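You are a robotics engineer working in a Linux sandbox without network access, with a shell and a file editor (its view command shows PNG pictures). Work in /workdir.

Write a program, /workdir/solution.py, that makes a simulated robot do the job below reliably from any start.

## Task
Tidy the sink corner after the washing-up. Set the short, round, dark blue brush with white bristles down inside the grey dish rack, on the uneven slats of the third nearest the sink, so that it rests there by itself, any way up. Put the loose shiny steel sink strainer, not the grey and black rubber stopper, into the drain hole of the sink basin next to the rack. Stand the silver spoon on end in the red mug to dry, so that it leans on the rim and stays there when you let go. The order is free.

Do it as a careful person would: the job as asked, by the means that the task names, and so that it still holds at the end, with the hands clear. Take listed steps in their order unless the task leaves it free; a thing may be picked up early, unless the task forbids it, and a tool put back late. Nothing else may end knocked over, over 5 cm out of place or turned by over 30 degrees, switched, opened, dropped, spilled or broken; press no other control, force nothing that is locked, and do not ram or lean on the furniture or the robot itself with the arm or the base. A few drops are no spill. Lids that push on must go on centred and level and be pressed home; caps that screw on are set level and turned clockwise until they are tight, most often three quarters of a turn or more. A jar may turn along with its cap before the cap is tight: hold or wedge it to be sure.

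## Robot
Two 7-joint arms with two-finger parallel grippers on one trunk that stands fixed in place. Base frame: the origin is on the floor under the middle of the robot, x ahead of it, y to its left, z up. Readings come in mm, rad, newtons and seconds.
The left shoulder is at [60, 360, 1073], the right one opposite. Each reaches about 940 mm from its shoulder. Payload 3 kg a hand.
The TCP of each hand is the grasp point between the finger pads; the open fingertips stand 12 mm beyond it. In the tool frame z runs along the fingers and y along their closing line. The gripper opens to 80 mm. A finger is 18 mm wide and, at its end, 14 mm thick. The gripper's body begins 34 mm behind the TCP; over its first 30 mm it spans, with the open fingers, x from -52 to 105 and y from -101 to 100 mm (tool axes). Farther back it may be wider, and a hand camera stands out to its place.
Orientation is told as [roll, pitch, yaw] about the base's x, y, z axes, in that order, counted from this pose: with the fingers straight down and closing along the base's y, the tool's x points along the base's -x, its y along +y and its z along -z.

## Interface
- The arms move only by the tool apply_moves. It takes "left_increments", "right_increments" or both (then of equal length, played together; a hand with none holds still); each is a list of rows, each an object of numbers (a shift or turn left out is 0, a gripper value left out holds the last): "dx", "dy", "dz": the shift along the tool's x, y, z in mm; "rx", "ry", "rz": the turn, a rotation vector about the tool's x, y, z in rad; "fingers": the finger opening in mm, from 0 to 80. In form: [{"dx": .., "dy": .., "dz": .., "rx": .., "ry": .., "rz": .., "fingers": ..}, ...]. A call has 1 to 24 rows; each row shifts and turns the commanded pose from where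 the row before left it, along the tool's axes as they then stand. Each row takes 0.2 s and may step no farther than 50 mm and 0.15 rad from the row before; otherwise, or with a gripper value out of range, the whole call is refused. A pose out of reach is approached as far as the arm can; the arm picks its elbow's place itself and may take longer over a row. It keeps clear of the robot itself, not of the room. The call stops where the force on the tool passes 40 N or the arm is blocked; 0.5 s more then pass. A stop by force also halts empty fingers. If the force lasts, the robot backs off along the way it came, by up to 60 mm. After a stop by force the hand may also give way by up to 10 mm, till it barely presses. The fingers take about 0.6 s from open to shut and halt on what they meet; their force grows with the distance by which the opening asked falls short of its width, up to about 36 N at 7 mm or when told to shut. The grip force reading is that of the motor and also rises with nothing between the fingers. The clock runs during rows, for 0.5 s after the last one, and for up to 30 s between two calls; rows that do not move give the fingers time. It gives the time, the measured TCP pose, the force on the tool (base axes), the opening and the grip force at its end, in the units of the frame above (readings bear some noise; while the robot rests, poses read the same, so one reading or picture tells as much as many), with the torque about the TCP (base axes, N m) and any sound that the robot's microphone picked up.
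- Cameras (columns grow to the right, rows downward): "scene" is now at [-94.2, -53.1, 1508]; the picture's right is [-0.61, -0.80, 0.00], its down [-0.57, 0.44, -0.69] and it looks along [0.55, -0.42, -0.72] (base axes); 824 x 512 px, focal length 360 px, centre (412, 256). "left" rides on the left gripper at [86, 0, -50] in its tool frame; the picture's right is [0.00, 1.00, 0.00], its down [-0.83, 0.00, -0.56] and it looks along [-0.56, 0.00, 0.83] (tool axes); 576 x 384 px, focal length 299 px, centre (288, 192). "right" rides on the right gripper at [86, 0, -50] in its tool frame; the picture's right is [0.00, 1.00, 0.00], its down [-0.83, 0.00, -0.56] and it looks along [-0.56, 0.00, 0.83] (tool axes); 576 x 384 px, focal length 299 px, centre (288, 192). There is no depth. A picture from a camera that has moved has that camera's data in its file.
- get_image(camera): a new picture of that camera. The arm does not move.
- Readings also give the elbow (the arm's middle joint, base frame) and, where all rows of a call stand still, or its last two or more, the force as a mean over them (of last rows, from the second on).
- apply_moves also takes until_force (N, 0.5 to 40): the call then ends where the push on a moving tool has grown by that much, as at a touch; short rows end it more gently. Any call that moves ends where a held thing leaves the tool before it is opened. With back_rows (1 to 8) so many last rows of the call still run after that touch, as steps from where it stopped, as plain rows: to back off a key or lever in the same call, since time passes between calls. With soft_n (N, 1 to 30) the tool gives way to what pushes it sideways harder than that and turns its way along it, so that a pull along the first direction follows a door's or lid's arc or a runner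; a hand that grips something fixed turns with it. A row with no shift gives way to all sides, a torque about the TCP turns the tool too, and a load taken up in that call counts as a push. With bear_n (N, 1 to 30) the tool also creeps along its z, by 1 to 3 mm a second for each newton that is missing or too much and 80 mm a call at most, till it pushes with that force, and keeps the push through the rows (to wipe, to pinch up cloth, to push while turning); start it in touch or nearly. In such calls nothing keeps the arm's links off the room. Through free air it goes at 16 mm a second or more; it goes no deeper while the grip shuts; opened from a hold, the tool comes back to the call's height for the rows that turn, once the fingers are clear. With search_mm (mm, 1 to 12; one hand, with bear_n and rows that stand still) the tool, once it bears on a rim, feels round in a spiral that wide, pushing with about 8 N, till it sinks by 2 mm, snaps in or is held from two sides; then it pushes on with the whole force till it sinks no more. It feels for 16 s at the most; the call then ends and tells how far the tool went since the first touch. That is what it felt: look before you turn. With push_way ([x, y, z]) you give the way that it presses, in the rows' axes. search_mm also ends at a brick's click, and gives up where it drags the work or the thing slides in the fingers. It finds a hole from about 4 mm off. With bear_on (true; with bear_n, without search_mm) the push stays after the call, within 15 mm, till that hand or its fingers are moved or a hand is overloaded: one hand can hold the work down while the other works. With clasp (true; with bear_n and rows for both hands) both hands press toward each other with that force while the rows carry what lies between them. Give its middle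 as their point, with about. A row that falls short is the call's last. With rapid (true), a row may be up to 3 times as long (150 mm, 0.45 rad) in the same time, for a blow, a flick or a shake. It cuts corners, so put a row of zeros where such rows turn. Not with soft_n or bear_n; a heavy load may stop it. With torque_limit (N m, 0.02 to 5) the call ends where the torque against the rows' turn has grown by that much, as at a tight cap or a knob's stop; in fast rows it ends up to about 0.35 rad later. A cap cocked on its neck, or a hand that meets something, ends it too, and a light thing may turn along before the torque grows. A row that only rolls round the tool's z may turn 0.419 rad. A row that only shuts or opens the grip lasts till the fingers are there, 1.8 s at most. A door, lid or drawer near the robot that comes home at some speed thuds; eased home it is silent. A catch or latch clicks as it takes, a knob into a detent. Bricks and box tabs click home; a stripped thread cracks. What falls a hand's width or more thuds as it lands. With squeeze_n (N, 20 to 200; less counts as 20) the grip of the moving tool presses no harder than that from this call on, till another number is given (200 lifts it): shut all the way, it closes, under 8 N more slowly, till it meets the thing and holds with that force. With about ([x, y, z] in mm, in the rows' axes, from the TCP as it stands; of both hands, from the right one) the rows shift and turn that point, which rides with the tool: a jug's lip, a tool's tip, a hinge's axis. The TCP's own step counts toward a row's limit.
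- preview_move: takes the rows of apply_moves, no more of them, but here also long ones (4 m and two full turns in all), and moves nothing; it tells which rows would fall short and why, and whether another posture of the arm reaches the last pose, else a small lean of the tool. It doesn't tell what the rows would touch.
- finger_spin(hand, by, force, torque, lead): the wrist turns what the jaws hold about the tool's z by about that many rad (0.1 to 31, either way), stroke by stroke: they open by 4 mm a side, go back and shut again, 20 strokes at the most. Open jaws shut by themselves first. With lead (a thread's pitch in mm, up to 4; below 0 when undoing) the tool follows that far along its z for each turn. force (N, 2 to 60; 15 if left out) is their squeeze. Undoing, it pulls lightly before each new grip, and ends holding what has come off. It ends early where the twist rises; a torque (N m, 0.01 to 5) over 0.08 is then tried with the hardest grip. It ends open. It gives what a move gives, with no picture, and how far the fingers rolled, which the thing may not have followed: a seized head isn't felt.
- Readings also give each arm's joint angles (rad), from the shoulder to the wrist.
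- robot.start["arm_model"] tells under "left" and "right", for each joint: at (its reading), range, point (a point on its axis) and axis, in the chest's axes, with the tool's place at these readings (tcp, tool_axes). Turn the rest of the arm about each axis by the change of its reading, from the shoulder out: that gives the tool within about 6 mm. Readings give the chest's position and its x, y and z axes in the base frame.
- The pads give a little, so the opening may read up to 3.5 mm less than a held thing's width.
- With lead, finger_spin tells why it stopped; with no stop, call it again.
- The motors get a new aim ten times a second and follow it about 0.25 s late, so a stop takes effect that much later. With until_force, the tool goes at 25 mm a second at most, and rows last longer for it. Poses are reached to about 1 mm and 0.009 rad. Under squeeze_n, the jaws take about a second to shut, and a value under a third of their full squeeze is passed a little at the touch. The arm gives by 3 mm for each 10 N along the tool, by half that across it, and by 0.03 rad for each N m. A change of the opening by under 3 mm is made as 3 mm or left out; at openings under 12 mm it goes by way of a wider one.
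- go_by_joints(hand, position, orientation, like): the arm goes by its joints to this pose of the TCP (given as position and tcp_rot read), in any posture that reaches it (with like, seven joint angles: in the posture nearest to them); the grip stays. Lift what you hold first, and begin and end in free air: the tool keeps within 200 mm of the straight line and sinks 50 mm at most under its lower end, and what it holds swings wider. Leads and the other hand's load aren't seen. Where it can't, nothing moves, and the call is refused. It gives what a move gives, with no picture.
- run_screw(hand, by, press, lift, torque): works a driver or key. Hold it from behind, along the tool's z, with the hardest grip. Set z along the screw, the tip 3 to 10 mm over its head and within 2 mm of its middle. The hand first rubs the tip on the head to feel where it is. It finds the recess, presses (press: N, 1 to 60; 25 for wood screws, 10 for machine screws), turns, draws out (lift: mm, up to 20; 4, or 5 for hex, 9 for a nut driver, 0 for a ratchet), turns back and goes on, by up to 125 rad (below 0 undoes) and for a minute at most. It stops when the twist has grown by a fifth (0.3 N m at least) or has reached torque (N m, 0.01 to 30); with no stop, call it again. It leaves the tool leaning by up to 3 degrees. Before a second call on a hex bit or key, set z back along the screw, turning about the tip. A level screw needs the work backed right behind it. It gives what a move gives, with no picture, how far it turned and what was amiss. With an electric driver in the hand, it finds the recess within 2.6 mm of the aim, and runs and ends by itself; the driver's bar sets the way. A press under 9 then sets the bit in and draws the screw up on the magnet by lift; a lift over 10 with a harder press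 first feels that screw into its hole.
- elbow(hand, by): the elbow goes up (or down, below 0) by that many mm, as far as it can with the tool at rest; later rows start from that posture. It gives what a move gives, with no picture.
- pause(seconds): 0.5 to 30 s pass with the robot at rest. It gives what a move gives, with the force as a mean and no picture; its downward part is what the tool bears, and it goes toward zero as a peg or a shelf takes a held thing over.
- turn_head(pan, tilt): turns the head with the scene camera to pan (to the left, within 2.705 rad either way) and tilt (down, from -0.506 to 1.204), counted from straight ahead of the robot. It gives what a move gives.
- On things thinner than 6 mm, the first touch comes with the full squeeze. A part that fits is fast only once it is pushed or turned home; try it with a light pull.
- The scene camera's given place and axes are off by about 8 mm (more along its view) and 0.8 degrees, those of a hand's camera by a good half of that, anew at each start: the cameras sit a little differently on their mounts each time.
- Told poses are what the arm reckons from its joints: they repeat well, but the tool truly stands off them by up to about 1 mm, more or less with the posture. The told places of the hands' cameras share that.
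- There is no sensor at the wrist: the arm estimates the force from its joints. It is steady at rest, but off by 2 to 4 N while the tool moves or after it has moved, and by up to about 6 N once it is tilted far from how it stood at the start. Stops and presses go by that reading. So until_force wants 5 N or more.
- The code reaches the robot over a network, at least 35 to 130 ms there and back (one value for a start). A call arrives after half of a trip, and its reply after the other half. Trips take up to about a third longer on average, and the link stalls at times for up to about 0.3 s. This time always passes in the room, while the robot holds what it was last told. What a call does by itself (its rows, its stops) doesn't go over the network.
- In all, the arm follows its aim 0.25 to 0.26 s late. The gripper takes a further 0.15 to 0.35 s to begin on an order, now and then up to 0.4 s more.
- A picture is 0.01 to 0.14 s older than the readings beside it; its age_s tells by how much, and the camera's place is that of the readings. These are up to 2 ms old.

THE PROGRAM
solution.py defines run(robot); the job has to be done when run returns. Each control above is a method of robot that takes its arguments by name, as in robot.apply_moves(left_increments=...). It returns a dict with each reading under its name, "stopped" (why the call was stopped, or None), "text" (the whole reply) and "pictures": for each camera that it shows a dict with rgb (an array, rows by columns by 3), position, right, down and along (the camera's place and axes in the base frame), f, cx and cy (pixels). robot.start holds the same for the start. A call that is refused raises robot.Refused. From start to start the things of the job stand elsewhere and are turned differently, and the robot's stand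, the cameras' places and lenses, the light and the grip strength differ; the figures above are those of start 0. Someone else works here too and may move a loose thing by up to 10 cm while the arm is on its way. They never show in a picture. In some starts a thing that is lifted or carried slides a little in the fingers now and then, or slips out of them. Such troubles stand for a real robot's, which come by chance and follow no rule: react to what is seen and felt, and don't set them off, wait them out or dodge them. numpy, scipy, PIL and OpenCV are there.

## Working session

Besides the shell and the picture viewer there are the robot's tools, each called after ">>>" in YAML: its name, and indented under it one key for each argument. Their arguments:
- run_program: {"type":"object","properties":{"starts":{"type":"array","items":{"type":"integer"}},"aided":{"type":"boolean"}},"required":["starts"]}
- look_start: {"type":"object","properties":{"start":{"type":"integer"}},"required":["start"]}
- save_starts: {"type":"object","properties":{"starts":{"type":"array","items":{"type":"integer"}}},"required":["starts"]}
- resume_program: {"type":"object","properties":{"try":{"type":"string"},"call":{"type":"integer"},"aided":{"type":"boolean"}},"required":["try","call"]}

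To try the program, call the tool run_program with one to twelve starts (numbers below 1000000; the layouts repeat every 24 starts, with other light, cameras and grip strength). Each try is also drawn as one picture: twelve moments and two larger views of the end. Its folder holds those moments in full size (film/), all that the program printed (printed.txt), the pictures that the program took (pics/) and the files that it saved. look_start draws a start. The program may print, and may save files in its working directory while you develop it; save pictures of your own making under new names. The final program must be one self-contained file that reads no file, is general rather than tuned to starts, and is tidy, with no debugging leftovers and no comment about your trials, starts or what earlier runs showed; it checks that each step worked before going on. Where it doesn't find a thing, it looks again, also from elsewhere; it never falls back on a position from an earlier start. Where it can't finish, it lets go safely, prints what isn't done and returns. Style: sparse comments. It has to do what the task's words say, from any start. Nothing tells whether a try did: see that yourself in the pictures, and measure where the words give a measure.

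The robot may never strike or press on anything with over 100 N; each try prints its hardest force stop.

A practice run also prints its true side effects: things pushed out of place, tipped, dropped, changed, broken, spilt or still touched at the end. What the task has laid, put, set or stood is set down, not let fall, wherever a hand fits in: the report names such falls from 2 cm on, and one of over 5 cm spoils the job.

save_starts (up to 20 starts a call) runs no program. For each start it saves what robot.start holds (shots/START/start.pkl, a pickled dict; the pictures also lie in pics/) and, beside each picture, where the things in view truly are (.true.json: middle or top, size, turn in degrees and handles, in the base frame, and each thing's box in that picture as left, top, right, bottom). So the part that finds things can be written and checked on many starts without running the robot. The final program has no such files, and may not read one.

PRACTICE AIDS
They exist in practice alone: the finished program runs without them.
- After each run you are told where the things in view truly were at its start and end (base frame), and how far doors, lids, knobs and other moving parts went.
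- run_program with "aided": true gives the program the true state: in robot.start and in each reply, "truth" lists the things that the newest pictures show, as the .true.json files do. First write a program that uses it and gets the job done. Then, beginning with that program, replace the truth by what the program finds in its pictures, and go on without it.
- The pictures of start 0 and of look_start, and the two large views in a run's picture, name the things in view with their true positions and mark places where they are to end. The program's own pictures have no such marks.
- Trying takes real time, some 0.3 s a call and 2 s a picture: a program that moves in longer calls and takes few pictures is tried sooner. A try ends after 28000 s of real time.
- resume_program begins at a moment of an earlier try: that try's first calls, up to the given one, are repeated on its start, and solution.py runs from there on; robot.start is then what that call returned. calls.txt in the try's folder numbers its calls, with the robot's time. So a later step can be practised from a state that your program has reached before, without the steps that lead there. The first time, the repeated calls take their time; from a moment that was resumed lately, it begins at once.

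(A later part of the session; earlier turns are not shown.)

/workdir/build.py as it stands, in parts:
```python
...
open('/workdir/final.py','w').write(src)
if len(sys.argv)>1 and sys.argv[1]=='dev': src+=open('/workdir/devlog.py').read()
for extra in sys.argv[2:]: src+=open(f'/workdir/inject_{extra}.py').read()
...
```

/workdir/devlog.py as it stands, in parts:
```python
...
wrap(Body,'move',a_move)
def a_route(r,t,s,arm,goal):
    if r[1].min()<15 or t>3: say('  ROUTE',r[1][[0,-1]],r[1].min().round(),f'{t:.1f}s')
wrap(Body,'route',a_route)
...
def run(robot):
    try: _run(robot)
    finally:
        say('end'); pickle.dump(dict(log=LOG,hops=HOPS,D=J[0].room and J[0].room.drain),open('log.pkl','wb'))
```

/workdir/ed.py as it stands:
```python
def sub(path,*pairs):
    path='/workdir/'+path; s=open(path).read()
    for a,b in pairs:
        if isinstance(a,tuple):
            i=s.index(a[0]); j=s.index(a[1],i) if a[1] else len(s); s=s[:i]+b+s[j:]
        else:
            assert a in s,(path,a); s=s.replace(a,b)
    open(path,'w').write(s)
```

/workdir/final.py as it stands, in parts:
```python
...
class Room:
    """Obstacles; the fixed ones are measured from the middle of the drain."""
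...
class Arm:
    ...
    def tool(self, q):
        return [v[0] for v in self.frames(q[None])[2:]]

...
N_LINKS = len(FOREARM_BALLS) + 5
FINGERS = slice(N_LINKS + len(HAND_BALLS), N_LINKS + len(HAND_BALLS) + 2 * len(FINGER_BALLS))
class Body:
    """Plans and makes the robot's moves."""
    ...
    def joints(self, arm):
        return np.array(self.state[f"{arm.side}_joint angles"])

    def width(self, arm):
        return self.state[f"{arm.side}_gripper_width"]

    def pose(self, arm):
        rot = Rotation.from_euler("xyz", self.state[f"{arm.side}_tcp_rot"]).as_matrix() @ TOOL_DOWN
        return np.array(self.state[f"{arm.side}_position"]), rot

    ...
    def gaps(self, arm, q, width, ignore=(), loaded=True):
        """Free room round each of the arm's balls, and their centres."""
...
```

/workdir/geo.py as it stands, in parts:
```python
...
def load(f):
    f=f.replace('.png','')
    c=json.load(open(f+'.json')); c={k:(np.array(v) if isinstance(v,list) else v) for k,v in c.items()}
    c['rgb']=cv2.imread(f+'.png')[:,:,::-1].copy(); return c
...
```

```bash
cd /workdir && cat src/d_job.py
```

```text
# ---------------------------------------------------------------- looking

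class Eyes:
    """Takes pictures from good places."""

    def __init__(self, body):
        self.body = body
        self.head = np.array(body.state["pictures"]["scene"]["position"])
        self.mounts = {}

    def picture(self, camera):
        body, arm = self.body, self.body.arms.get(camera)
        data = body.call("get_image", camera=camera)["pictures"][camera]
        fingers = finger_corners(*body.pose(arm), body.width(arm)) if arm else ()
        return Picture(data, self.mounts.get(camera, np.zeros(6)), fingers)

    def glance(self, target):
        x, y, z = target - self.head
        self.body.call("turn_head", pan=float(np.arctan2(y, x)), tilt=float(min(np.arctan2(-z, np.hypot(x, y)), 1.2)))
        return self.picture("scene")

    def view(self, arm, target, distance, way=UP, taken=()):
        """A hand camera's picture of the target, from about that way but apart from those taken."""
        room = self.body.room

        def build(x):
            yaw, tilt, roll, far = x.T
            back = heading(yaw, tilt)
            rot = turn(back, roll) @ aim(CAMERA_ALONG, -back)
            sight = target + back[:, None] * (far[:, None] * np.linspace(0.3, 1, 6))[..., None]
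            cost = (angle(back, way) / 22) ** 2 + ((far - distance) / 25) ** 2
            cost += (np.maximum(25 - room.gap(sight, ignore=[SPOON, STRAINER]).min(1), 0) / 6) ** 2
            for picture in taken:
                cost += (np.maximum(40 - angle(back, -picture.axes[:, 2]), 0) / 7) ** 2
            return (sight[:, -1] - rot @ CAMERA_AT)[:, None], rot[:, None], cost

        bounds = [(-180, 180), (0, 65), (-180, 180), (0.8 * distance, 1.5 * distance)]
        plan = self.body.choose(arm, bounds, build, 80, margin=30, stay=1.2)
        if plan is None:
            raise OutOfSight(f"the {arm.side} hand finds no place to look from")
        self.body.travel(arm, plan.q)
        return self.picture(arm.side)

    def views(self, arm, target, distance, way=UP, taken=()):
        first = self.view(arm, target, distance, way, taken)
        return [first, self.view(arm, target, distance, way, [first])]

    def calibrate(self, arm):
        """Find how the arm's camera sits on its mount; gives the pictures of the counter that it took."""
        middle = self.body.room.drain + [-160, 480, COUNTER_Z]
        pictures, offset = [], None
        for y, distance in ((-80, 300), (10, 210), (90, 300), (-40, 230), (50, 260)):
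            pictures.append(self.view(arm, middle + [-10, y, 0], distance, UP, pictures[-3:]))
            offset = mount_offset(pictures, middle) if len(pictures) > 2 else None
            if offset is not None:
                break
        self.mounts[arm.side] = np.zeros(6) if offset is None else offset
        for picture in pictures:
            picture.mount(self.mounts[arm.side])
        return pictures


# ---------------------------------------------------------------- the job

STATIONS = np.array([(225, 0, MAT_Z), (-170, 370, COUNTER_Z), (-170, 620, COUNTER_Z), (0, 0, BASIN_Z),
                     (105, 400, SLATS_Z), (-230, 100, DECK_Z), (50, 770, COUNTER_Z)])
NO_TURN = np.eye(3)[None]
Load = namedtuple("Load", "thing grasp width held")


class Job:
    def __init__(self, robot):
        self.body = Body(robot)
        self.eyes = Eyes(self.body)
        self.room = None
        self.arm = None
        self.load = None
        self.places = {}
        self.checked = {}
        self.spoon_tried = False
        self.slides = 0

    # ------------------------------------------------------------ getting ready

    def clear_view(self):
        """Draw both hands back and out to the sides."""
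        rows = {}
        for arm, side in zip(self.body.arms.values(), (-1, 1)):
            p, rot = self.body.pose(arm)
            back, out = np.array([300, p[1], 1250]), np.array([280, 600 * side, 1220])
            rows[f"{arm.side}_increments"] = [dict(zip(("dx", "dy", "dz"), (rot.T @ leg / n).tolist()))
                                              for leg, n in ((back - p, 9), (out - back, 15)) for _ in range(n)]
        self.body.call("apply_moves", **rows)

    def find_kitchen(self):
        pictures = [self.eyes.picture("scene")]
        poses = each_with_each(spread_out(np.array([600, -350, COUNTER_Z]), (300, 600), 10), NO_TURN)
        for y in (-100, 400, -600):
            pictures.append(self.eyes.glance(np.array([600, y, COUNTER_Z])))
            fit = search(KITCHEN_SHAPE, pictures, *poses, (20, 20, 15, 1, 1, 1), 12, 3)[0]
            if fit.score > 0.5:
                self.room = self.body.room = Room(fit.at)
                return
        raise Trouble("the sink was not found")

    def find_fixture(self, name, shape, middle, distance):
        pictures = []
        for half in (51, 99, 150):
            pictures += self.eyes.views(self.arm, middle, distance)
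            poses = each_with_each(spread_out(middle, half, 3), NO_TURN)
            fit = max(search(shape, pictures, *poses, (2, 2, 1, 0, 0, 1), 2, count=8),
                      key=lambda fit: fit.score - np.linalg.norm(fit.at - middle) / 1000)
            if fit.score > 0.28:
                return flat(fit.at)
        raise Trouble(f"the {name} was not found")

    def survey(self):
        self.clear_view()
        self.find_kitchen()
        room = self.room
        counter = room.drain + [-100, 450, COUNTER_Z]
        self.spot(MUG, [self.eyes.glance(counter)], counter, (200, 420))
        self.use(self.body.arms["right"])
        room.drain = self.find_fixture("drain", DRAIN_SHAPE, room.drain + UP * DRAIN_Z, 240)
        room.rack = self.find_fixture("rack", RACK_SHAPE, Room(room.drain).rack + UP * SLATS_Z, 370)
        ledge = room.drain + [220, 40, MAT_Z]
        pictures = self.eyes.views(self.arm, ledge, 340)
        for thing in (STOPPER, BRUSH, STRAINER):
            self.spot(thing, pictures, ledge, (110, 220))

    def park(self):
        """Move the working arm out of the other's way and the head's view."""
        if self.arm is None:
            return
        side = [1, 1 if self.arm.side == "left" else -1, 1]

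        def build(x):
            cost = ((x[:, :3] - [280, 600, 1200]) ** 2).sum(1) / 100 ** 2 + (x[:, 3] / 60) ** 2
            return (x[:, :3] * side)[:, None], (turn(UP, x[:, 3]) @ TOOL_DOWN)[:, None], cost

        sights = [(self.eyes.head, self.room.drain + station) for station in STATIONS[:4]]
        bounds = [(150, 420), (450, 800), (1120, 1320), (-90, 90)]
        plan = self.body.choose(self.arm, bounds, build, 80, margin=50, sights=sights)
        if plan is None:
            raise Trouble(f"no place to park the {self.arm.side} arm")
        self.body.travel(self.arm, plan.q)
        self.arm = None

    def use(self, arm):
        if arm is not self.arm:
            self.park()
            self.arm = arm
        if arm.side not in self.eyes.mounts:
            pictures = self.eyes.calibrate(arm)
            if SPOON not in self.places:
                self.spot(SPOON, pictures, self.room.drain + [-170, 540, COUNTER_Z], (120, 300))

    def look_at(self, target, distance, way=UP, taken=()):
        """Two pictures from the nearer hand."""
        self.use(min(self.body.arms.values(),
                     key=lambda arm: np.linalg.norm(flat(target - arm.shoulder)) - 300 * (arm is self.arm)))
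        if self.body.width(self.arm) < 70:
            self.body.grip(self.arm, 80)
        return self.eyes.views(self.arm, target, distance, way, taken)

    # ------------------------------------------------------------ finding things

    def note(self, thing, pose):
        self.places[thing] = pose
        self.room.things[thing] = thing.solids(pose)

    def seek(self, thing, pictures, middle, half):
        """The best fit of a thing at rest round the middle."""
        room = self.room
        places = spread_out(middle, half, 6)
        places[:, 2] = room.support(places)
        free = (room.over_top(places) > 0) & (room.gap(places + 25 * UP, ignore=[thing]) > 3)
        free &= np.linalg.norm(flat(places) - room.drain, axis=1) > 70
        if thing is STRAINER and STOPPER in self.places:
            free &= np.linalg.norm(flat(places - self.places[STOPPER].at), axis=1) > 50
        fits = [Fit(middle, np.eye(3), 0)]
        if free.any():
            fits += search(thing.shape, pictures, *thing.resting(places[free]), thing.play)
        if thing is STRAINER and np.linalg.norm(flat(middle) - room.drain) < 150:
            for poses in (in_drain(room.drain), lodged(room.drain)):
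                fits += search(thing.shape, pictures, *poses, np.multiply(thing.play, 0.5), 1.5, count=8)
        if thing is SPOON:
            at, rot, _ = max(fits, key=lambda fit: fit.score)
            yaws = np.degrees(np.arctan2(rot[1, 0], rot[0, 0])) + np.array([-2, 0, 2])
            poses = SPOON.resting(spread_out(flat(at) + UP * room.support(at), 14, 2), yaws)
            fits += search(SPOON.shape, pictures, *poses, np.multiply(SPOON.play, 0.5), 1.5, count=8)
        if thing is SPOON and self.spoon_tried:
            mug = self.seek(MUG, pictures, self.places[MUG].at, 114)
            if mug.score > MUG.sure:
                fits.append(spoon_in_mug(pictures, mug))
        fit = max(fits, key=lambda fit: fit.score)
        if thing is MUG:
            poses = each_with_each(fit.at[None], turn(UP, np.arange(0, 360, 6)))
            fit = fit._replace(rot=poses[1][match(HANDLE_SHAPE, pictures, *poses, 3).argmax()])
        return fit

    def spot(self, thing, pictures, middle, half):
        """Note where the thing seems to be in pictures from afar."""
        fit = self.seek(thing, pictures, middle, half)
        if fit.score > 0.8 * thing.sure:
            self.note(thing, fit)

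    def inspect(self, thing, guess):
        """Measure the thing from close by; tells whether it is round about the guess."""
        earlier = []
        for _ in range(4):
            way = unit(UP + guess.rot[:, 2] * (thing is STRAINER and guess.rot[2, 2] > 0))
            pictures = self.look_at(guess.at, 190 if thing in (BRUSH, STRAINER) else 230, way, earlier)
            fit = self.seek(thing, earlier + pictures, guess.at, 114)
            if fit.score > thing.sure * (0.9 if earlier else 1.1) and np.linalg.norm(fit.at - guess.at) < 60:
                self.note(thing, fit)
                return True
            if fit.score > 0.8 * thing.sure:
                guess = fit
            elif earlier:
                break
            earlier = pictures
        return False

    def find(self, thing):
        """Look where the thing was last, then all over the corner."""
        last = self.places.get(thing)
        with contextlib.suppress(OutOfSight):
            if last and self.inspect(thing, last):
                return self.places[thing]
        stations = self.room.drain + STATIONS
        start = last.at if last else stations[1 if thing in (SPOON, MUG) else 0]
        for station in sorted(stations, key=lambda station: np.linalg.norm(flat(station - start))):
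            with contextlib.suppress(OutOfSight):
                guess = self.seek(thing, self.look_at(station, 320), station, 198)
                if guess.score > 0.75 * thing.sure and self.inspect(thing, guess):
                    return self.places[thing]
        raise NotFound(f"the {thing.name} was not found")

    def confirm(self, thing):
        """Make sure that the thing still lies where it was measured."""
        pose, picture = self.places[thing], self.eyes.picture(self.arm.side)
        fit = refine(thing.shape, [picture], pose, np.multiply(thing.play, 0.3), (1.5, 0.8))
        before = self.checked.get(thing)
        disproved = before is not None and np.linalg.norm(before - pose.at) < 4
        if not disproved and (fit.score < 0.8 * thing.sure or np.linalg.norm(fit.at - pose.at) > 6):
            self.checked[thing] = pose.at
            raise Trouble(f"the {thing.name} is not where it was")

    # ------------------------------------------------------------ holding things

    def hold(self, load):
        self.load, self.arm.load = load, load.thing.bulk(load.held)

    def let_go(self, width=None):
        """Open the fingers and note where the load has gone."""
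        thing, held = self.load.thing, self.load.held
        p, rot = self.body.pose(self.arm)
        self.load, self.arm.load = None, np.zeros((0, 4))
        self.note(thing, Pose(p + rot @ held.at, rot @ held.rot))
        self.body.grip(self.arm, width or thing.opening)

    def check_grip(self):
        if not self.load or self.body.width(self.arm) > self.load.thing.widths[0]:
            return
        thing = self.load.thing
        self.let_go()
        below = flat(self.places[thing].at)
        self.note(thing, Pose(below + UP * (self.room.support(below) + thing.rests[0][0]), self.places[thing].rot))
        raise Trouble(f"the {thing.name} has slipped out of the fingers")

    def check_load(self):
        """See how the load sits between the fingers; tells whether that has changed."""
        self.check_grip()
        thing, held = self.load.thing, self.load.held
        if not thing.loose:
            return False
        (p, rot), pictures = self.body.pose(self.arm), [self.eyes.picture(self.arm.side)]
        known = Pose(p + rot @ held.at, rot @ held.rot)
        pinch = ([0, 0, 6] - held.at) @ held.rot
        tried = displaced(known, rng.normal(size=(12000, 6)) * thing.loose, pinch)
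        play = np.maximum(np.divide(thing.loose, 4), 0.4)

        def strayed(fit, point):
            return np.linalg.norm(fit.at - known.at + (fit.rot - known.rot) @ point)

        fit = max((refine(thing.held_shape, pictures, guess, play, (1, 0.6, 0.4), pinch)
                   for guess in [known] + shortlist(thing.held_shape, pictures, *tried, 6, 0.8)),
                  key=lambda fit: fit.score - strayed(fit, thing.tip) / 1000 - strayed(fit, pinch) / 100)
        shifted = strayed(fit, thing.tip) > thing.slack
        if shifted:
            self.hold(self.load._replace(held=Pose(rot.T @ (fit.at - p), rot.T @ fit.rot)))
        return shifted

    @contextlib.contextmanager
    def approach(self, thing, plan, opening):
        """Bring the fingers near the thing, seeing on the way that it is still there."""
        self.use(plan.arm)
        self.body.grip(plan.arm, opening)
        with self.body.close_in(plan, 3 if thing is SPOON else None):
            self.confirm(thing)
            self.body.move(plan.arm, plan.poses[3:1:-1], 15)
            self.confirm(thing)
            yield

    def pick(self, thing, grasp):
        if grasp is None:
            raise Trouble(f"no way to take hold of the {thing.name}")
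        body, arm = self.body, grasp.arm
        with self.approach(thing, grasp, thing.opening):
            if np.linalg.norm(body.touch(grasp, -4 * UP * (thing is SPOON))) > 7:
                raise Trouble(f"the hand met something on its way to the {thing.name}")
            if thing is SPOON:
                body.lift(arm, 1)
            width = body.grip(arm, 0, squeeze_n=thing.squeeze)
            if not thing.widths[0] < width < thing.widths[1]:
                body.grip(arm, thing.opening)
                raise Trouble(f"the fingers missed the {thing.name}")
            (p, rot), pose = body.pose(arm), self.places[thing]
            closing = np.array([0, 1, 0]) * np.copysign(1, rot[:, 1] @ pose.rot[:, 1])
            held = Pose((pose.at - p) @ rot * [1, 0, 1], square(rot.T @ pose.rot[:, 2], closing))
            self.hold(Load(thing, grasp, width, held))
            del self.room.things[thing]
            body.lift(arm, 12)
        self.check_load()

    def lower(self, plan, beyond=10):
        """Down a plan's chain till the load rests; gives how far short of the plan that was."""
        short = self.body.touch(plan, beyond * unit(plan.poses[0][0] - plan.poses[1][0]))[2]
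        self.check_grip()
        return short

    def put(self, planner, settle, target_moved=lambda: False):
        """Carry the load to its place, planning anew while it or its target shifts."""
        thing = self.load.thing
        for replans in range(3, -1, -1):
            if self.body.width(self.arm) < 0.6 * self.load.width:
                self.set_aside(None)
                raise Trouble(f"the {thing.name} has twisted between the fingers")
            plan = planner(self.body, self.arm, self.load.held)
            if plan is None:
                self.set_aside(None)
                raise Trouble(f"no way to set the {thing.name} down")
            with self.body.close_in(plan):
                if any([self.check_load() and replans, target_moved()]):
                    continue
                self.body.move(self.arm, plan.poses[3:1:-1], 15)
                if any([self.check_load() and replans, target_moved()]):
                    continue
                return settle(plan)
        raise Trouble(f"the place for the {thing.name} keeps shifting")

    def set_aside(self, plan, width=None):
        """Set the load down on the way, to be taken anew; without a plan, where it was picked up."""
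        plan = plan or self.load.grasp
        with self.body.close_in(plan):
            self.check_grip()
            self.body.move(self.arm, plan.poses[3:1:-1], 15)
            self.lower(plan)
            self.let_go(width)

    # ------------------------------------------------------------ the three steps; each tells whether it is done

    def brush(self):
        if not self.load:
            pose = self.find(BRUSH)
            x, y, z = pose.at - self.room.rack
            if abs(x) < 128 and -168 < y < -35 and z < SLATS_Z + 60:
                return True
            self.pick(BRUSH, brush_grasp(self.body, self.arm, pose))

        def settle(plan):
            if self.lower(plan) > 30:
                raise Trouble("the brush met something above the slats")
            self.let_go()

        self.put(brush_set_down, settle)
        return False

    def strainer(self):
        if not self.load:
            pose = self.find(STRAINER)
            if pose.at[2] < SEATED_Z + 6 and angle(pose.rot[:, 2], UP) < 9:
                return True
            self.pick(STRAINER, (strainer_grasp if pose.rot[2, 2] > -0.5 else pin_grasp)(self.body, self.arm, pose))
        slant = angle(self.load.held.rot[:, 2], -UP)
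        if slant > 100:
            self.set_aside(strainer_tip_back(self.body, self.arm, self.load.held), 70)
            return False
        seat = slant < 25

        def settle(plan):
            short = self.lower(plan)
            if short > 35:
                raise Trouble("the strainer met something above the drain")
            if seat and short > 12:
                self.feel_for_hole(plan)
            self.let_go()

        self.put(functools.partial(strainer_set_down, seat=seat), settle)
        return False

    def feel_for_hole(self, plan):
        """Dab the strainer's pin round about till it sinks into the hole of the drain."""
        body, arm = self.body, self.arm
        (p, rot), seat = body.pose(arm), plan.poses[0][0][2]
        for aside in np.vstack([3 * heading(np.arange(0, 360, 60)), 5.5 * heading(np.arange(15, 360, 30))]):
            body.move(arm, [(body.pose(arm)[0] + 6 * UP, rot), (p + aside + 5 * UP, rot)], 6)
            body.move(arm, [(flat(p + aside) + UP * (seat - 5), rot)], 2, until_force=5)
            if body.pose(arm)[0][2] < seat + 10:
                return

    def spoon(self):
        if not self.load:
            if self.spoon_tried and np.linalg.norm(flat(self.places[SPOON].at - self.places[MUG].at)) < 70:
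                self.room.things[SPOON] = [(self.places[MUG].at + 80 * UP, UP, 95, 48)]
            spoon = self.find(SPOON)
            if spoon.at[2] > MUG_FLOOR_Z + 60:
                return True
            mug = self.find(MUG)
            self.park()
            self.aim_head_at_mug()
            self.spoon_tried = True
            cost, grasp = self.best_spoon_grasp(spoon, mug)
            if cost > 15 + 10 * self.slides and self.slide(spoon, cost):
                return False
            self.pick(SPOON, grasp)

        def settle(plan):
            if self.lower(plan, 3) > 20 or self.mug_moved(25):
                raise Trouble("the spoon has not reached the floor of the mug")
            self.let_go()
            p, rot = self.body.pose(self.arm)
            self.body.move(self.arm, [(point, rot) for point in off_the_handle(p, rot)], 15)

        self.put(lambda *known: spoon_set_down(*known, self.places[MUG]), settle, self.mug_moved)
        return False

    def best_spoon_grasp(self, spoon, mug):
        """The grasp of either hand that serves best at the mug too, with the cost of both."""
        options = [(np.inf, None)]
        for arm, flip in itertools.product(self.body.arms.values(), (1, -1)):
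            grasp = spoon_grasp(self.body, arm, spoon, flip)
            if grasp:
                p, rot = grasp.poses[0]
                down = spoon_set_down(self.body, arm, Pose(rot.T @ (spoon.at - p), rot.T @ spoon.rot), mug)
                if down:
                    options.append((grasp.cost + down.cost, grasp))
        return min(options, key=lambda option: option[0])

    def slide(self, spoon, grasp_cost):
        """Slide the spoon to where there is more room, if that is worth it; tells whether it was."""
        body, cramped = self.body, cramp(self.room, Pose(spoon.at[None], spoon.rot[None]))[0]
        slides = [spoon_slide(body, arm, spoon) for arm in body.arms.values()]
        plan, stroke = min(filter(None, slides), key=lambda slide: slide[0].cost, default=(None, None))
        if plan is None or plan.cost > min(cramped, grasp_cost - 5):
            return False
        self.slides += 1
        with self.approach(SPOON, plan, 0):
            offset = body.touch(plan, -9 * UP)
            if np.linalg.norm(offset) > 14 or offset[2] < -6:
                raise Trouble("the fingertips missed the bowl of the spoon")
            start, before = body.pose(plan.arm)
            body.move(plan.arm, [(point + offset, rot) for point, rot in stroke], 12, bear_n=6)
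            end, after = body.pose(plan.arm)
            self.note(SPOON, Pose(end + after @ before.T @ (spoon.at - start), after @ before.T @ spoon.rot))
            body.lift(plan.arm, 100)
        return True

    def mug_seen_by_head(self, picture):
        places = spread_out(self.places[MUG].at - UP * MUG.rests[0][0], 132, 6)
        return search(MUG.shape, [picture], *MUG.resting(places), MUG.play, 5, 1.5, 3)[0]

    def aim_head_at_mug(self):
        """Turn the head to the mug and line its camera up with the hand's measure."""
        mug = self.places[MUG]
        self.eyes.mounts.pop("scene", None)
        picture = self.eyes.glance(mug.at)
        error = mug.at - self.mug_seen_by_head(picture).at
        if np.linalg.norm(error) > 40:
            raise Trouble("the mug is not where it was")
        self.eyes.mounts["scene"] = np.r_[error @ picture.told, 0, 0, 0]

    def mug_moved(self, by=8):
        mug, fit = self.places[MUG], self.mug_seen_by_head(self.eyes.picture("scene"))
        moved = fit.score > 1.3 * MUG.sure and np.linalg.norm(flat(fit.at - mug.at)) > by
        if moved:
            self.note(MUG, Pose(flat(fit.at) + UP * mug.at[2], mug.rot))
        return moved

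    def attempt(self, step):
        """Repeat a step till it is seen to be done."""
        patience = 10
        while patience > 0:
            try:
                self.check_grip()
                if step():
                    return True
                patience -= 1
            except MISHAPS as trouble:
                print(f"{step.__name__}: {trouble}")
                patience -= 5 if isinstance(trouble, NotFound) else 1
        if self.load:
            with contextlib.suppress(Trouble):
                self.set_aside(None)
        return False


def run(robot):
    job = Job(robot)
    left = {job.brush: "the brush is not in the rack", job.strainer: "the strainer is not in the drain",
            job.spoon: "the spoon is not in the mug"}
    try:
        job.survey()
        for step in list(left):
            if not job.load and job.attempt(step):
                del left[step]
        job.park()
    except MISHAPS as trouble:
        print(trouble)
    print("Not done: " + "; ".join(left.values()) + "." if left else "Done.")
```

```bash
cd /workdir && ls runs/046_start1028 runs/046_start1028/pics; sed -n 60,100p runs/045_start1028/calls.txt; cat t25.py | head -60
```

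```text
runs/046_start1028:
calls.txt
film
film.png
pics
printed.txt
probe.pkl
solution.py

runs/046_start1028/pics:
105_right.json
105_right.png
108_scene.json
108_scene.png
60 104.4 s go_by_joints
61 105.5 s go_by_joints
62 107.1 s go_by_joints
63 108.6 s apply_moves
64 112.0 s apply_moves
65 114.9 s apply_moves
66 116.4 s apply_moves
67 118.8 s apply_moves
68 120.2 s go_by_joints
69 120.2 s get_image
70 122.8 s go_by_joints
71 122.9 s get_image
72 126.1 s go_by_joints
73 127.3 s go_by_joints
74 128.8 s go_by_joints
75 129.7 s go_by_joints
76 129.7 s get_image
77 135.6 s go_by_joints
78 137.9 s go_by_joints
79 139.4 s go_by_joints
80 140.7 s go_by_joints
81 142.0 s go_by_joints
82 143.1 s go_by_joints
83 144.1 s go_by_joints
84 145.0 s go_by_joints
85 147.3 s apply_moves
86 151.6 s go_by_joints
87 152.9 s go_by_joints
88 153.7 s go_by_joints
89 154.8 s go_by_joints
90 156.5 s go_by_joints
91 157.7 s go_by_joints
92 159.6 s go_by_joints
93 159.6 s get_image
94 162.9 s go_by_joints
95 164.1 s go_by_joints
96 164.1 s get_image
97 168.8 s apply_moves
98 170.6 s go_by_joints
99 171.9 s go_by_joints
100 173.1 s go_by_joints
exec(open('/workdir/v2.py').read())
import types
def mkbody(start,L,i):
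    st=pickle.load(open(f'/workdir/shots/{start%24}/start.pkl','rb'))
    rb=types.SimpleNamespace(start=st)
    b=Body(rb); b.state.update(L['log'][i]['state'])
    b.room=Room(L['D'])
    T={t.name:t for t in (BRUSH,STRAINER,SPOON,MUG,STOPPER)}
    pl={T[n]:Pose(*p) for n,p in L['log'][i]['places'].items()}
    for t,p in pl.items(): b.room.things[t]=t.solids(p)
    return b,pl
if __name__=='__main__':
    L=log('019_start56'); b,pl=mkbody(56,L,38)
    sp=pl[SPOON]; print(sp.at-b.room.drain,sp.rot, pl[MUG].at-b.room.drain, pl[MUG].rot[:,0])
    arm=b.arms['right']
    ahead=unit(flat(sp.rot[:,0]))
    for tilt in (0,10,20,32,42):
        side=np.cross(UP,ahead); along=turn(side,-tilt)@np.cross(side,ahead); rot=square(along,side*-1)
        low=np.abs(rot[2])@[9,22,12]; p=flat(sp.at+ahead*-32-8*along)+UP*(910+low+1)
        own=np.vstack([HAND_BALLS,FINGER_BALLS+[0,12,0,0]])
        c=p+own[:,:3]@rot.T
        g=b.room.gap(c,[SPOON])-own[:,3]
        print(tilt,along,rot[:,0],g.round(0))
```

View /workdir/runs/046_start1028/film.png

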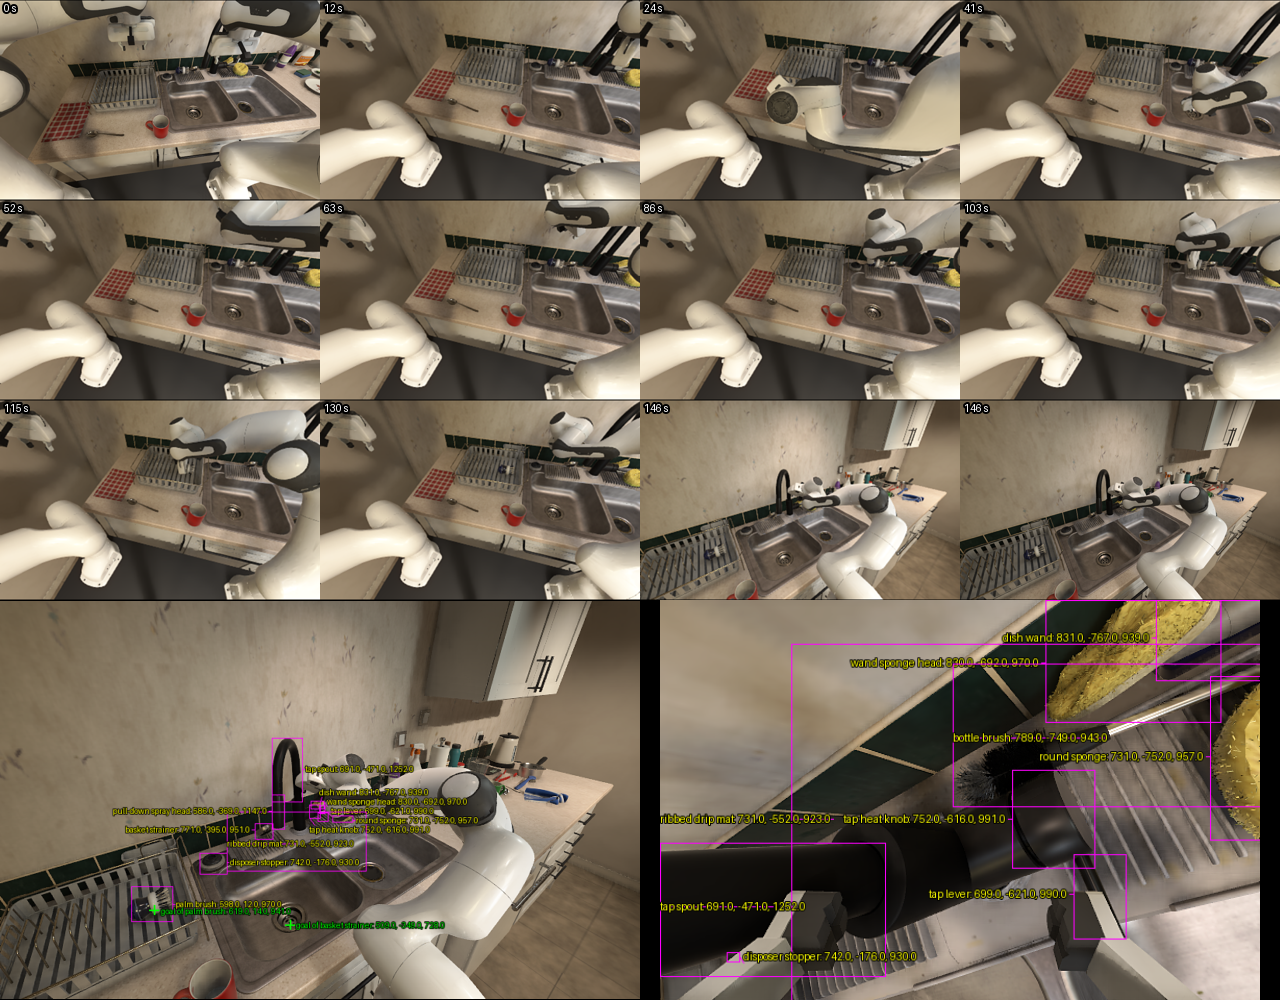

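View /workdir/runs/046_start1028/pics/108_scene.png

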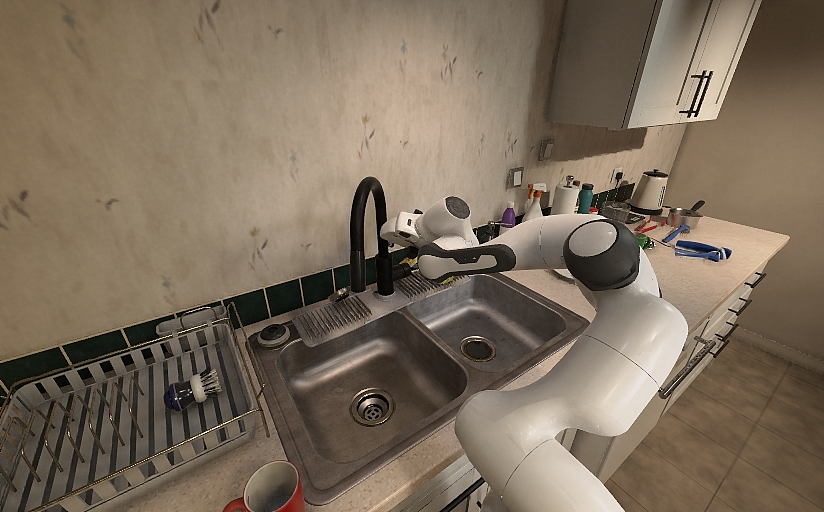

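```bash
cd /workdir && cat > /tmp/k1.py <<'E'
exec(open('/workdir/final.py').read())
import pickle,types
np.set_printoptions(suppress=True,precision=1,linewidth=170)
st=pickle.load(open(f'/workdir/shots/{1028%24}/start.pkl','rb'))
b=Body(types.SimpleNamespace(start=st))
s=pickle.load(open('/workdir/runs/046_start1028/probe.pkl','rb'))
print(s['text'])
b.state.update({k:v for k,v in s.items() if k.startswith(('left','right'))})
b.room=Room(np.array([509,-349,0.]))
arm=b.arms['right']; q=b.joints(arm)
print(arm.tool(q)[0], b.pose(arm)[0])
g,c=b.gaps(arm,q[None],68)
i=np.argsort(g[0])[:8]; print(i,g[0][i],c[0][i]-b.room.drain, N_LINKS,FINGERS)
E
python /tmp/k1.py; cat runs/045_start1028/printed.txt; ls runs/045_start1028 runs/045_start1028/pics
```

```text
t: 144.1
left_position: [279.2, 600.4, 1220.6]
left_tcp_rot: [0.0, 0.0, 0.0]
left_wrist_force: [0.1, 1.3, 0.9]
left_torque: [-0.02, 0.13, 0.02]
left_gripper_width: 80.0
left_gripper_force: 0.0
left_joint angles: [0.41, -1.131, -0.674, 2.29, -0.621, 1.826, -0.094]
left_elbow: [-157.0, 510.0, 1266.1]
right_position: [719.4, -589.3, 1092.1]
right_tcp_rot: [-0.62, 0.616, 2.361]
right_wrist_force: [-6.3, -1.3, -3.6]
right_torque: [-0.68, 0.01, 0.34]
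right_gripper_width: 67.9
right_gripper_force: 0.1
right_joint angles: [-1.616, 0.866, 1.382, 1.967, -1.038, 0.339, -2.335]
right_elbow: [129.8, -614.0, 1266.1]
chest position: [-0.0, 0.1, 1073.0]
chest axes: [[1.0, 0.0002, 0.0001], [-0.0002, 1.0, 0.0], [-0.0001, 0.0, 1.0]]
head pan, tilt: [0.227, 0.894]
stops so far: 1, the hardest at 51 N
stopped (right hand): the force on the tool passed its limit at 51 N (the readings are from after the stop); the commanded pose is now the measured one
[ 719.  -589.7 1091.2] [ 719.4 -589.3 1092.1]
[48 49 50 32 51 15 16 30] [ 2.3  2.6  6.1  7.9 10.8 11.3 17.3 20.4] [[ 224.4 -204.7 1105.7]
 [ 229.  -209.3 1110.3]
 [ 218.9 -207.1 1115.8]
 [ 213.  -175.6 1167.1]
 [ 209.3 -201.2 1131.4]
 [ 199.  -178.2 1164.7]
 [ 192.1 -194.9 1155. ]
 [ 203.7 -166.4 1157.9]] 15 slice(44, 52, None)
strainer: stopped (right hand): the force on the tool passed its limit at 51 N (the readings are from after the stop); the commanded pose is now the measured one
Done.
runs/045_start1028:
calls.txt
film
film.png
pics
printed.txt
solution.py

runs/045_start1028/pics:
000_left.json
000_left.png
000_right.json
000_right.png
000_scene.json
000_scene.png
003_scene.json
003_scene.png
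005_scene.json
005_scene.png
007_scene.json
007_scene.png
012_right.json
012_right.png
015_right.json
015_right.png
020_right.json
020_right.png
026_right.json
026_right.png
030_right.json
030_right.png
040_right.json
040_right.png
044_right.json
044_right.png
048_right.json
048_right.png
051_right.json
051_right.png
055_right.json
055_right.png
059_right.json
059_right.png
064_right.json
064_right.png
066_right.json
066_right.png
085_right.json
085_right.png
088_right.json
088_right.png
094_right.json
094_right.png
114_right.json
114_right.png
117_right.json
117_right.png
128_right.json
128_right.png
130_right.json
130_right.png
135_right.json
135_right.png
145_right.json
145_right.png
148_right.json
148_right.png
161_right.json
161_right.png
166_right.json
166_right.png
169_right.json
169_right.png
171_right.json
171_right.png
177_right.json
177_right.png
180_right.json
180_right.png
182_right.json
182_right.png
193_right.json
193_right.png
197_right.json
197_right.png
205_left.json
205_left.png
208_left.json
208_left.png
210_left.json
210_left.png
212_left.json
212_left.png
215_left.json
215_left.png
217_left.json
217_left.png
221_left.json
221_left.png
227_scene.json
227_scene.png
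231_left.json
231_left.png
233_left.json
233_left.png
240_left.json
240_left.png
244_left.json
244_left.png
245_scene.json
245_scene.png
247_left.json
247_left.png
248_scene.json
248_scene.png
251_scene.json
251_scene.png
258_left.json
258_left.png
261_left.json
261_left.png
```

```bash
cd /workdir && cat build.py && python - <<'E'
from ed import sub
sub('devlog.py',("def a_route(r,t,s,arm,goal):\n","ROUTES=[]\ndef a_route(r,t,s,arm,goal):\n    ROUTES.append((s.state['t'],arm.side,r,s.width(arm),arm.load.copy()))\n"),("hops=HOPS,","hops=HOPS,routes=ROUTES,"))
E
python build.py dev
```

```text
import sys
src=''.join(open(f'/workdir/src/{f}.py').read() for f in ('a_motion','b_vision','things','c_job','d_job'))
open('/workdir/final.py','w').write(src)
if len(sys.argv)>1 and sys.argv[1]=='dev': src+=open('/workdir/devlog.py').read()
for extra in sys.argv[2:]: src+=open(f'/workdir/inject_{extra}.py').read()
open('/workdir/solution.py','w').write(src)
print([i+1 for i,l in enumerate(open('/workdir/final.py')) if len(l)>121], len(src.splitlines()))
[] 1835
```

>>> run_program:
  starts: [1028,1026]
  aided: true

```text
start 1028: the program ran to its end; ended at 385 s after 250 calls; force stops 0; side effects: none; picture: runs/047_start1028/film.png
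truly, at the start (base frame, mm): palm brush middle [767.0, -301.0, 958.0], turned -6.0 degrees; dish rack top [619.0, 14.0, 941.0], turned -90.0 degrees; basket strainer middle [771.0, -395.0, 951.0], turned -89.0 degrees; basket drain hole top [509.0, -349.0, 728.0], turned -90.0 degrees; spoon middle [305.0, 212.0, 919.0], turned 82.0 degrees; pull-down spray head middle [586.0, -369.0, 1147.0], slid to -0.0 (shut 0.0, open 75.0); spray button middle [590.0, -385.0, 1134.0], slid to -0.0 (shut 0.0, open 2.0); tap spout middle [691.0, -471.0, 1252.0], turned to -45.1 degrees (shut -45.0, open 48.0); dish rack middle [639.0, 115.0, 979.0], turned -90.0 degrees; rack cutlery cup middle [812.0, -8.0, 969.0], turned -90.0 degrees; mug middle [291.0, -49.0, 957.0], turned 76.0 degrees; tap lever middle [699.0, -621.0, 990.0], turned to -0.0 degrees (shut 0.0, open 42.0); disposer stopper middle [742.0, -176.0, 930.0], turned -90.0 degrees; brush soap button middle [772.0, -254.0, 957.0], slid to -0.0 (shut 0.0, open 6.0); tap heat knob middle [752.0, -616.0, 991.0], turned to -0.0 degrees (shut 0.0, open 90.0); ribbed drip mat middle [731.0, -552.0, 923.0], turned -90.0 degrees
truly, at the end (base frame, mm): palm brush middle [593.0, 12.0, 970.0], turned 0.0 degrees; basket strainer middle [508.0, -347.0, 735.0], turned -33.0 degrees; basket drain hole top [509.0, -349.0, 728.0], turned -90.0 degrees; spoon middle [306.0, -84.0, 993.0], turned 139.0 degrees; red mug top [287.0, -66.0, 917.0], turned 76.0 degrees; tea towel middle [431.0, 425.0, 913.0], its own corners [[305.0, 515.0, 911.0], [303.0, 509.0, 913.0], [313.0, 510.0, 914.0], [314.0, 513.0, 916.0]], 26% lying open; pull-down spray head middle [586.0, -369.0, 1147.0], slid to -0.0 (shut 0.0, open 75.0); tap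 spout middle [691.0, -471.0, 1252.0], turned to -45.1 degrees (shut -45.0, open 48.0)
truly, parts that move: pull-down spray head slides from 0 (shut) to 75 (open) mm: -0 at the start, -0 to -0 on the way, -0 at the end; spray button slides from 0 (shut) to 2 (open) mm: -0 at the start, -0 to -0 on the way, -0 at the end; tap spout turns from -45 (shut) to 48 (open) degrees: -45.1 at the start, -45.1 to -45.1 on the way, -45.1 at the end; tap lever turns from 0 (shut) to 42 (open) degrees: -0 at the start, -0 to -0 on the way, -0 at the end; brush soap button slides from 0 (shut) to 6 (open) mm: -0 at the start, -0 to -0 on the way, -0 at the end; tap heat knob turns from 0 (shut) to 90 (open) degrees: -0 at the start, -0 to -0 on the way, -0 at the end; left sink cupboard door turns from 0 (shut) to 108 (open) degrees: 0 at the start, 0 to 0 on the way, 0 at the end; pan cupboard door turns from 0 (shut) to 108 (open) degrees: 0 at the start, 0 to 0 on the way, 0 at the end
spoon: the spoon is not where it was
Done.

start 1026: the program ran to its end; ended at 269 s after 170 calls; force stops 0; side effects: none; picture: runs/047_start1026/film.png
truly, at the start (base frame, mm): palm brush middle [917.0, -351.0, 958.0], turned -6.0 degrees; dish rack top [769.0, -36.0, 941.0], turned -90.0 degrees; basket strainer middle [921.0, -445.0, 951.0], turned -89.0 degrees; basket drain hole top [659.0, -399.0, 728.0], turned -90.0 degrees; spoon middle [481.0, 79.0, 919.0], turned 60.0 degrees; pull-down spray head middle [736.0, -419.0, 1147.0], slid to -0.0 (shut 0.0, open 75.0); tap spout middle [841.0, -521.0, 1252.0], turned to -45.1 degrees (shut -45.0, open 48.0); mug middle [461.0, -107.0, 957.0], turned 35.0 degrees; dish rack middle [789.0, 65.0, 979.0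], turned -90.0 degrees
truly, at the end (base frame, mm): palm brush middle [744.0, -36.0, 971.0], turned 3.0 degrees; basket strainer middle [660.0, -399.0, 735.0], turned -5.0 degrees; basket drain hole top [659.0, -399.0, 728.0], turned -90.0 degrees; spoon middle [471.0, -126.0, 993.0], turned 164.0 degrees
truly, parts that move: pull-down spray head slides from 0 (shut) to 75 (open) mm: -0 at the start, -0 to -0 on the way, -0 at the end; tap spout turns from -45 (shut) to 48 (open) degrees: -45.1 at the start, -45.1 to -45.1 on the way, -45.1 at the end; brush soap button slides from 0 (shut) to 6 (open) mm: -0 at the start, -0 to -0 on the way, -0 at the end; tap lever turns from 0 (shut) to 42 (open) degrees: -0 at the start, -0 to -0 on the way, -0 at the end; tap heat knob turns from 0 (shut) to 90 (open) degrees: -0 at the start, -0 to -0 on the way, -0 at the end; left sink cupboard door turns from 0 (shut) to 108 (open) degrees: 0 at the start, 0 to 0 on the way, 0 at the end; pan cupboard door turns from 0 (shut) to 108 (open) degrees: 0 at the start, 0 to 0 on the way, 0 at the end
Done.
```

```bash
cd /workdir && cat > probe.py <<'E'
import pickle
def run(robot):
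    s=robot.start
    print(s['t'],s['right_joint angles'],s['right_position'],s['right_gripper_width'],s.get('stopped'))
    pickle.dump({k:v for k,v in s.items() if k!='pictures'},open('probe.pkl','wb'))
E
cp probe.py solution.py; sed -n 70,175p runs/045_start1026/calls.txt | tr '\n' ';'; cat runs/045_start1026/printed.txt
```

```text
70 120.0 s get_image;71 122.9 s go_by_joints;72 123.8 s go_by_joints;73 123.8 s get_image;74 130.5 s apply_moves;75 132.5 s go_by_joints;76 133.8 s go_by_joints;77 134.9 s go_by_joints;78 135.0 s get_image;79 137.2 s apply_moves;80 137.3 s get_image;81 140.2 s apply_moves;82 141.7 s apply_moves;83 142.9 s apply_moves;84 144.7 s apply_moves;85 146.2 s apply_moves;86 148.0 s apply_moves;87 150.3 s go_by_joints;88 152.5 s go_by_joints;89 154.0 s go_by_joints;90 154.9 s go_by_joints;91 154.9 s get_image;92 157.0 s go_by_joints;93 157.1 s get_image;94 163.6 s apply_moves;95 167.6 s go_by_joints;96 169.1 s go_by_joints;97 170.8 s go_by_joints;98 172.3 s go_by_joints;99 173.6 s go_by_joints;100 174.8 s go_by_joints;101 176.7 s go_by_joints;102 177.8 s go_by_joints;103 178.9 s go_by_joints;104 180.6 s go_by_joints;105 182.4 s go_by_joints;106 183.5 s go_by_joints;107 183.5 s get_image;108 185.2 s apply_moves;109 185.2 s get_image;110 188.9 s apply_moves;111 190.5 s apply_moves;112 191.6 s apply_moves;113 193.6 s apply_moves;114 197.6 s go_by_joints;115 199.2 s go_by_joints;116 201.1 s go_by_joints;117 202.2 s go_by_joints;118 202.2 s get_image;119 204.7 s apply_moves;120 204.8 s get_image;121 208.2 s apply_moves;122 210.6 s apply_moves;123 211.9 s apply_moves;124 214.7 s apply_moves;125 216.8 s apply_moves;126 218.7 s go_by_joints;127 219.8 s go_by_joints;128 219.8 s get_image;129 221.9 s go_by_joints;130 224.0 s go_by_joints;131 225.2 s go_by_joints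;132 225.2 s get_image;133 231.7 s apply_moves;134 233.9 s go_by_joints;135 236.0 s go_by_joints;136 237.8 s go_by_joints;137 238.6 s go_by_joints;138 238.7 s get_image;139 240.2 s apply_moves;140 240.2 s get_image;141 243.7 s apply_moves;142 245.3 s apply_moves;143 246.2 s apply_moves;144 248.0 s apply_moves;145 248.0 s get_image;146 252.2 s go_by_joints;147 253.4 s go_by_joints;148 254.5 s go_by_joints;149 255.6 s go_by_joints;150 256.4 s go_by_joints;151 256.5 s get_image;152 258.8 s apply_moves;153 258.9 s get_image;154 262.2 s apply_moves;155 264.8 s apply_moves;156 266.2 s apply_moves;157 268.9 s apply_moves;158 270.9 s apply_moves;159 272.8 s go_by_joints;160 274.0 s go_by_joints;161 275.2 s go_by_joints;162 275.2 s get_image;163 278.5 s go_by_joints;164 279.8 s go_by_joints;165 280.7 s go_by_joints;166 280.7 s get_image;167 285.8 s go_by_joints;168 287.6 s go_by_joints;169 289.6 s go_by_joints;170 291.1 s go_by_joints;171 292.8 s go_by_joints;172 293.7 s go_by_joints;173 294.7 s go_by_joints;174 296.9 s go_by_joints;175 298.1 s go_by_joints;strainer: the strainer has slipped out of the fingers
strainer: stopped in row 2 (right hand): the arm was blocked (forearm on something outside); the commanded pose is now the measured one
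spoon: the spoon has slipped out of the fingers
Done.
```

>>> resume_program:
  try: "045_start1028"
  call: 76

```text
start 1028: the program ran to its end; ended at 130 s after 0 calls; force stops 0; side effects: none; picture: runs/048_start1028/film.png
truly, at the start (base frame, mm): palm brush middle [767.0, -301.0, 958.0], turned -6.0 degrees; dish rack top [619.0, 14.0, 941.0], turned -90.0 degrees; basket strainer middle [771.0, -395.0, 951.0], turned -89.0 degrees; basket drain hole top [509.0, -349.0, 728.0], turned -90.0 degrees; spoon middle [305.0, 212.0, 919.0], turned 82.0 degrees; pull-down spray head middle [586.0, -369.0, 1147.0], slid to -0.0 (shut 0.0, open 75.0); spray button middle [590.0, -385.0, 1134.0], slid to -0.0 (shut 0.0, open 2.0); tap spout middle [691.0, -471.0, 1252.0], turned to -45.1 degrees (shut -45.0, open 48.0); dish rack middle [639.0, 115.0, 979.0], turned -90.0 degrees; rack cutlery cup middle [812.0, -8.0, 969.0], turned -90.0 degrees; mug middle [291.0, -49.0, 957.0], turned 76.0 degrees; tap lever middle [699.0, -621.0, 990.0], turned to -0.0 degrees (shut 0.0, open 42.0); disposer stopper middle [742.0, -176.0, 930.0], turned -90.0 degrees; brush soap button middle [772.0, -254.0, 957.0], slid to -0.0 (shut 0.0, open 6.0); tap heat knob middle [752.0, -616.0, 991.0], turned to -0.0 degrees (shut 0.0, open 90.0); ribbed drip mat middle [731.0, -552.0, 923.0], turned -90.0 degrees
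truly, at the end (base frame, mm): palm brush middle [598.0, 12.0, 970.0], turned 1.0 degrees; dish rack top [619.0, 14.0, 941.0], turned -90.0 degrees; basket strainer middle [771.0, -395.0, 951.0], turned -89.0 degrees; basket drain hole top [509.0, -349.0, 728.0], turned -90.0 degrees; spoon middle [305.0, 212.0, 919.0], turned 82.0 degrees; disposer stopper middle [742.0, -176.0, 930.0], turned -90.0 degrees; pull-down spray head middle [586.0, -369.0, 1147.0], slid to -0.0 (shut 0.0, open 75.0); ribbed drip mat middle [731.0, -552.0, 923.0], turned -90.0 degrees; tap spout middle [691.0, -471.0, 1252.0], turned to -45.1 degrees (shut -45.0, open 48.0); tap heat knob middle [752.0, -616.0, 991.0], turned to -0.0 degrees (shut 0.0, open 90.0); tap lever middle [699.0, -621.0, 990.0], turned to -0.0 degrees (shut 0.0, open 42.0); rack cutlery cup middle [812.0, -8.0, 969.0], turned -90.0 degrees; wand sponge head middle [830.0, -692.0, 970.0]; bottle brush middle [789.0, -749.0, 943.0], turned -95.0 degrees; tea towel middle [431.0, 425.0, 913.0], its own corners [[305.0, 515.0, 911.0], [303.0, 509.0, 913.0], [313.0, 510.0, 914.0], [314.0, 513.0, 916.0]], 26% lying open; round sponge middle [731.0, -752.0, 957.0]
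truly, parts that move: pull-down spray head slides from 0 (shut) to 75 (open) mm: -0 at the start, -0 to -0 on the way, -0 at the end; spray button slides from 0 (shut) to 2 (open) mm: -0 at the start, -0 to -0 on the way, -0 at the end; tap spout turns from -45 (shut) to 48 (open) degrees: -45.1 at the start, -45.1 to -45.1 on the way, -45.1 at the end; tap lever turns from 0 (shut) to 42 (open) degrees: -0 at the start, -0 to -0 on the way, -0 at the end; brush soap button slides from 0 (shut) to 6 (open) mm: -0 at the start, -0 to -0 on the way, -0 at the end; tap heat knob turns from 0 (shut) to 90 (open) degrees: -0 at the start, -0 to -0 on the way, -0 at the end
129.7 [-0.634, 0.688, 1.077, 1.644, -1.368, 1.412, -1.682] [755.4, -338.5, 1041.4] 74.5 None
```

>>> resume_program:
  try: "045_start1028"
  call: 80

```text
start 1028: the program ran to its end; ended at 141 s after 0 calls; force stops 0; side effects: none; picture: runs/049_start1028/film.png
truly, at the start (base frame, mm): palm brush middle [767.0, -301.0, 958.0], turned -6.0 degrees; dish rack top [619.0, 14.0, 941.0], turned -90.0 degrees; basket strainer middle [771.0, -395.0, 951.0], turned -89.0 degrees; basket drain hole top [509.0, -349.0, 728.0], turned -90.0 degrees; spoon middle [305.0, 212.0, 919.0], turned 82.0 degrees; pull-down spray head middle [586.0, -369.0, 1147.0], slid to -0.0 (shut 0.0, open 75.0); spray button middle [590.0, -385.0, 1134.0], slid to -0.0 (shut 0.0, open 2.0); tap spout middle [691.0, -471.0, 1252.0], turned to -45.1 degrees (shut -45.0, open 48.0); dish rack middle [639.0, 115.0, 979.0], turned -90.0 degrees; rack cutlery cup middle [812.0, -8.0, 969.0], turned -90.0 degrees; mug middle [291.0, -49.0, 957.0], turned 76.0 degrees; tap lever middle [699.0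, -621.0, 990.0], turned to -0.0 degrees (shut 0.0, open 42.0); disposer stopper middle [742.0, -176.0, 930.0], turned -90.0 degrees; brush soap button middle [772.0, -254.0, 957.0], slid to -0.0 (shut 0.0, open 6.0); tap heat knob middle [752.0, -616.0, 991.0], turned to -0.0 degrees (shut 0.0, open 90.0); ribbed drip mat middle [731.0, -552.0, 923.0], turned -90.0 degrees
truly, at the end (base frame, mm): palm brush middle [598.0, 12.0, 970.0], turned 1.0 degrees; basket strainer middle [771.0, -395.0, 951.0], turned -89.0 degrees; basket drain hole top [509.0, -349.0, 728.0], turned -90.0 degrees; spoon middle [305.0, 212.0, 919.0], turned 82.0 degrees; tap spout middle [691.0, -471.0, 1252.0], turned to -45.1 degrees (shut -45.0, open 48.0); pull-down spray head middle [586.0, -369.0, 1147.0], slid to -0.0 (shut 0.0, open 75.0); tea towel middle [431.0, 425.0, 913.0], its own corners [[305.0, 515.0, 911.0], [303.0, 509.0, 913.0], [313.0, 510.0, 914.0], [314.0, 513.0, 916.0]], 26% lying open; tap heat knob middle [752.0, -616.0, 991.0], turned to -0.0 degrees (shut 0.0, open 90.0); tap lever middle [699.0, -621.0, 990.0], turned to -0.0 degrees (shut 0.0, open 42.0)
truly, parts that move: pull-down spray head slides from 0 (shut) to 75 (open) mm: -0 at the start, -0 to -0 on the way, -0 at the end; spray button slides from 0 (shut) to 2 (open) mm: -0 at the start, -0 to -0 on the way, -0 at the end; tap spout turns from -45 (shut) to 48 (open) degrees: -45.1 at the start, -45.1 to -45.1 on the way, -45.1 at the end; tap lever turns from 0 (shut) to 42 (open) degrees: -0 at the start, -0 to -0 on the way, -0 at the end; brush soap button slides from 0 (shut) to 6 (open) mm: -0 at the start, -0 to -0 on the way, -0 at the end; tap heat knob turns from 0 (shut) to 90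 (open) degrees: -0 at the start, -0 to -0 on the way, -0 at the end
140.7 [-1.524, 0.454, 1.468, 1.573, -0.901, 0.291, -1.972] [758.4, -554.4, 1422.1] 74.5 None
```

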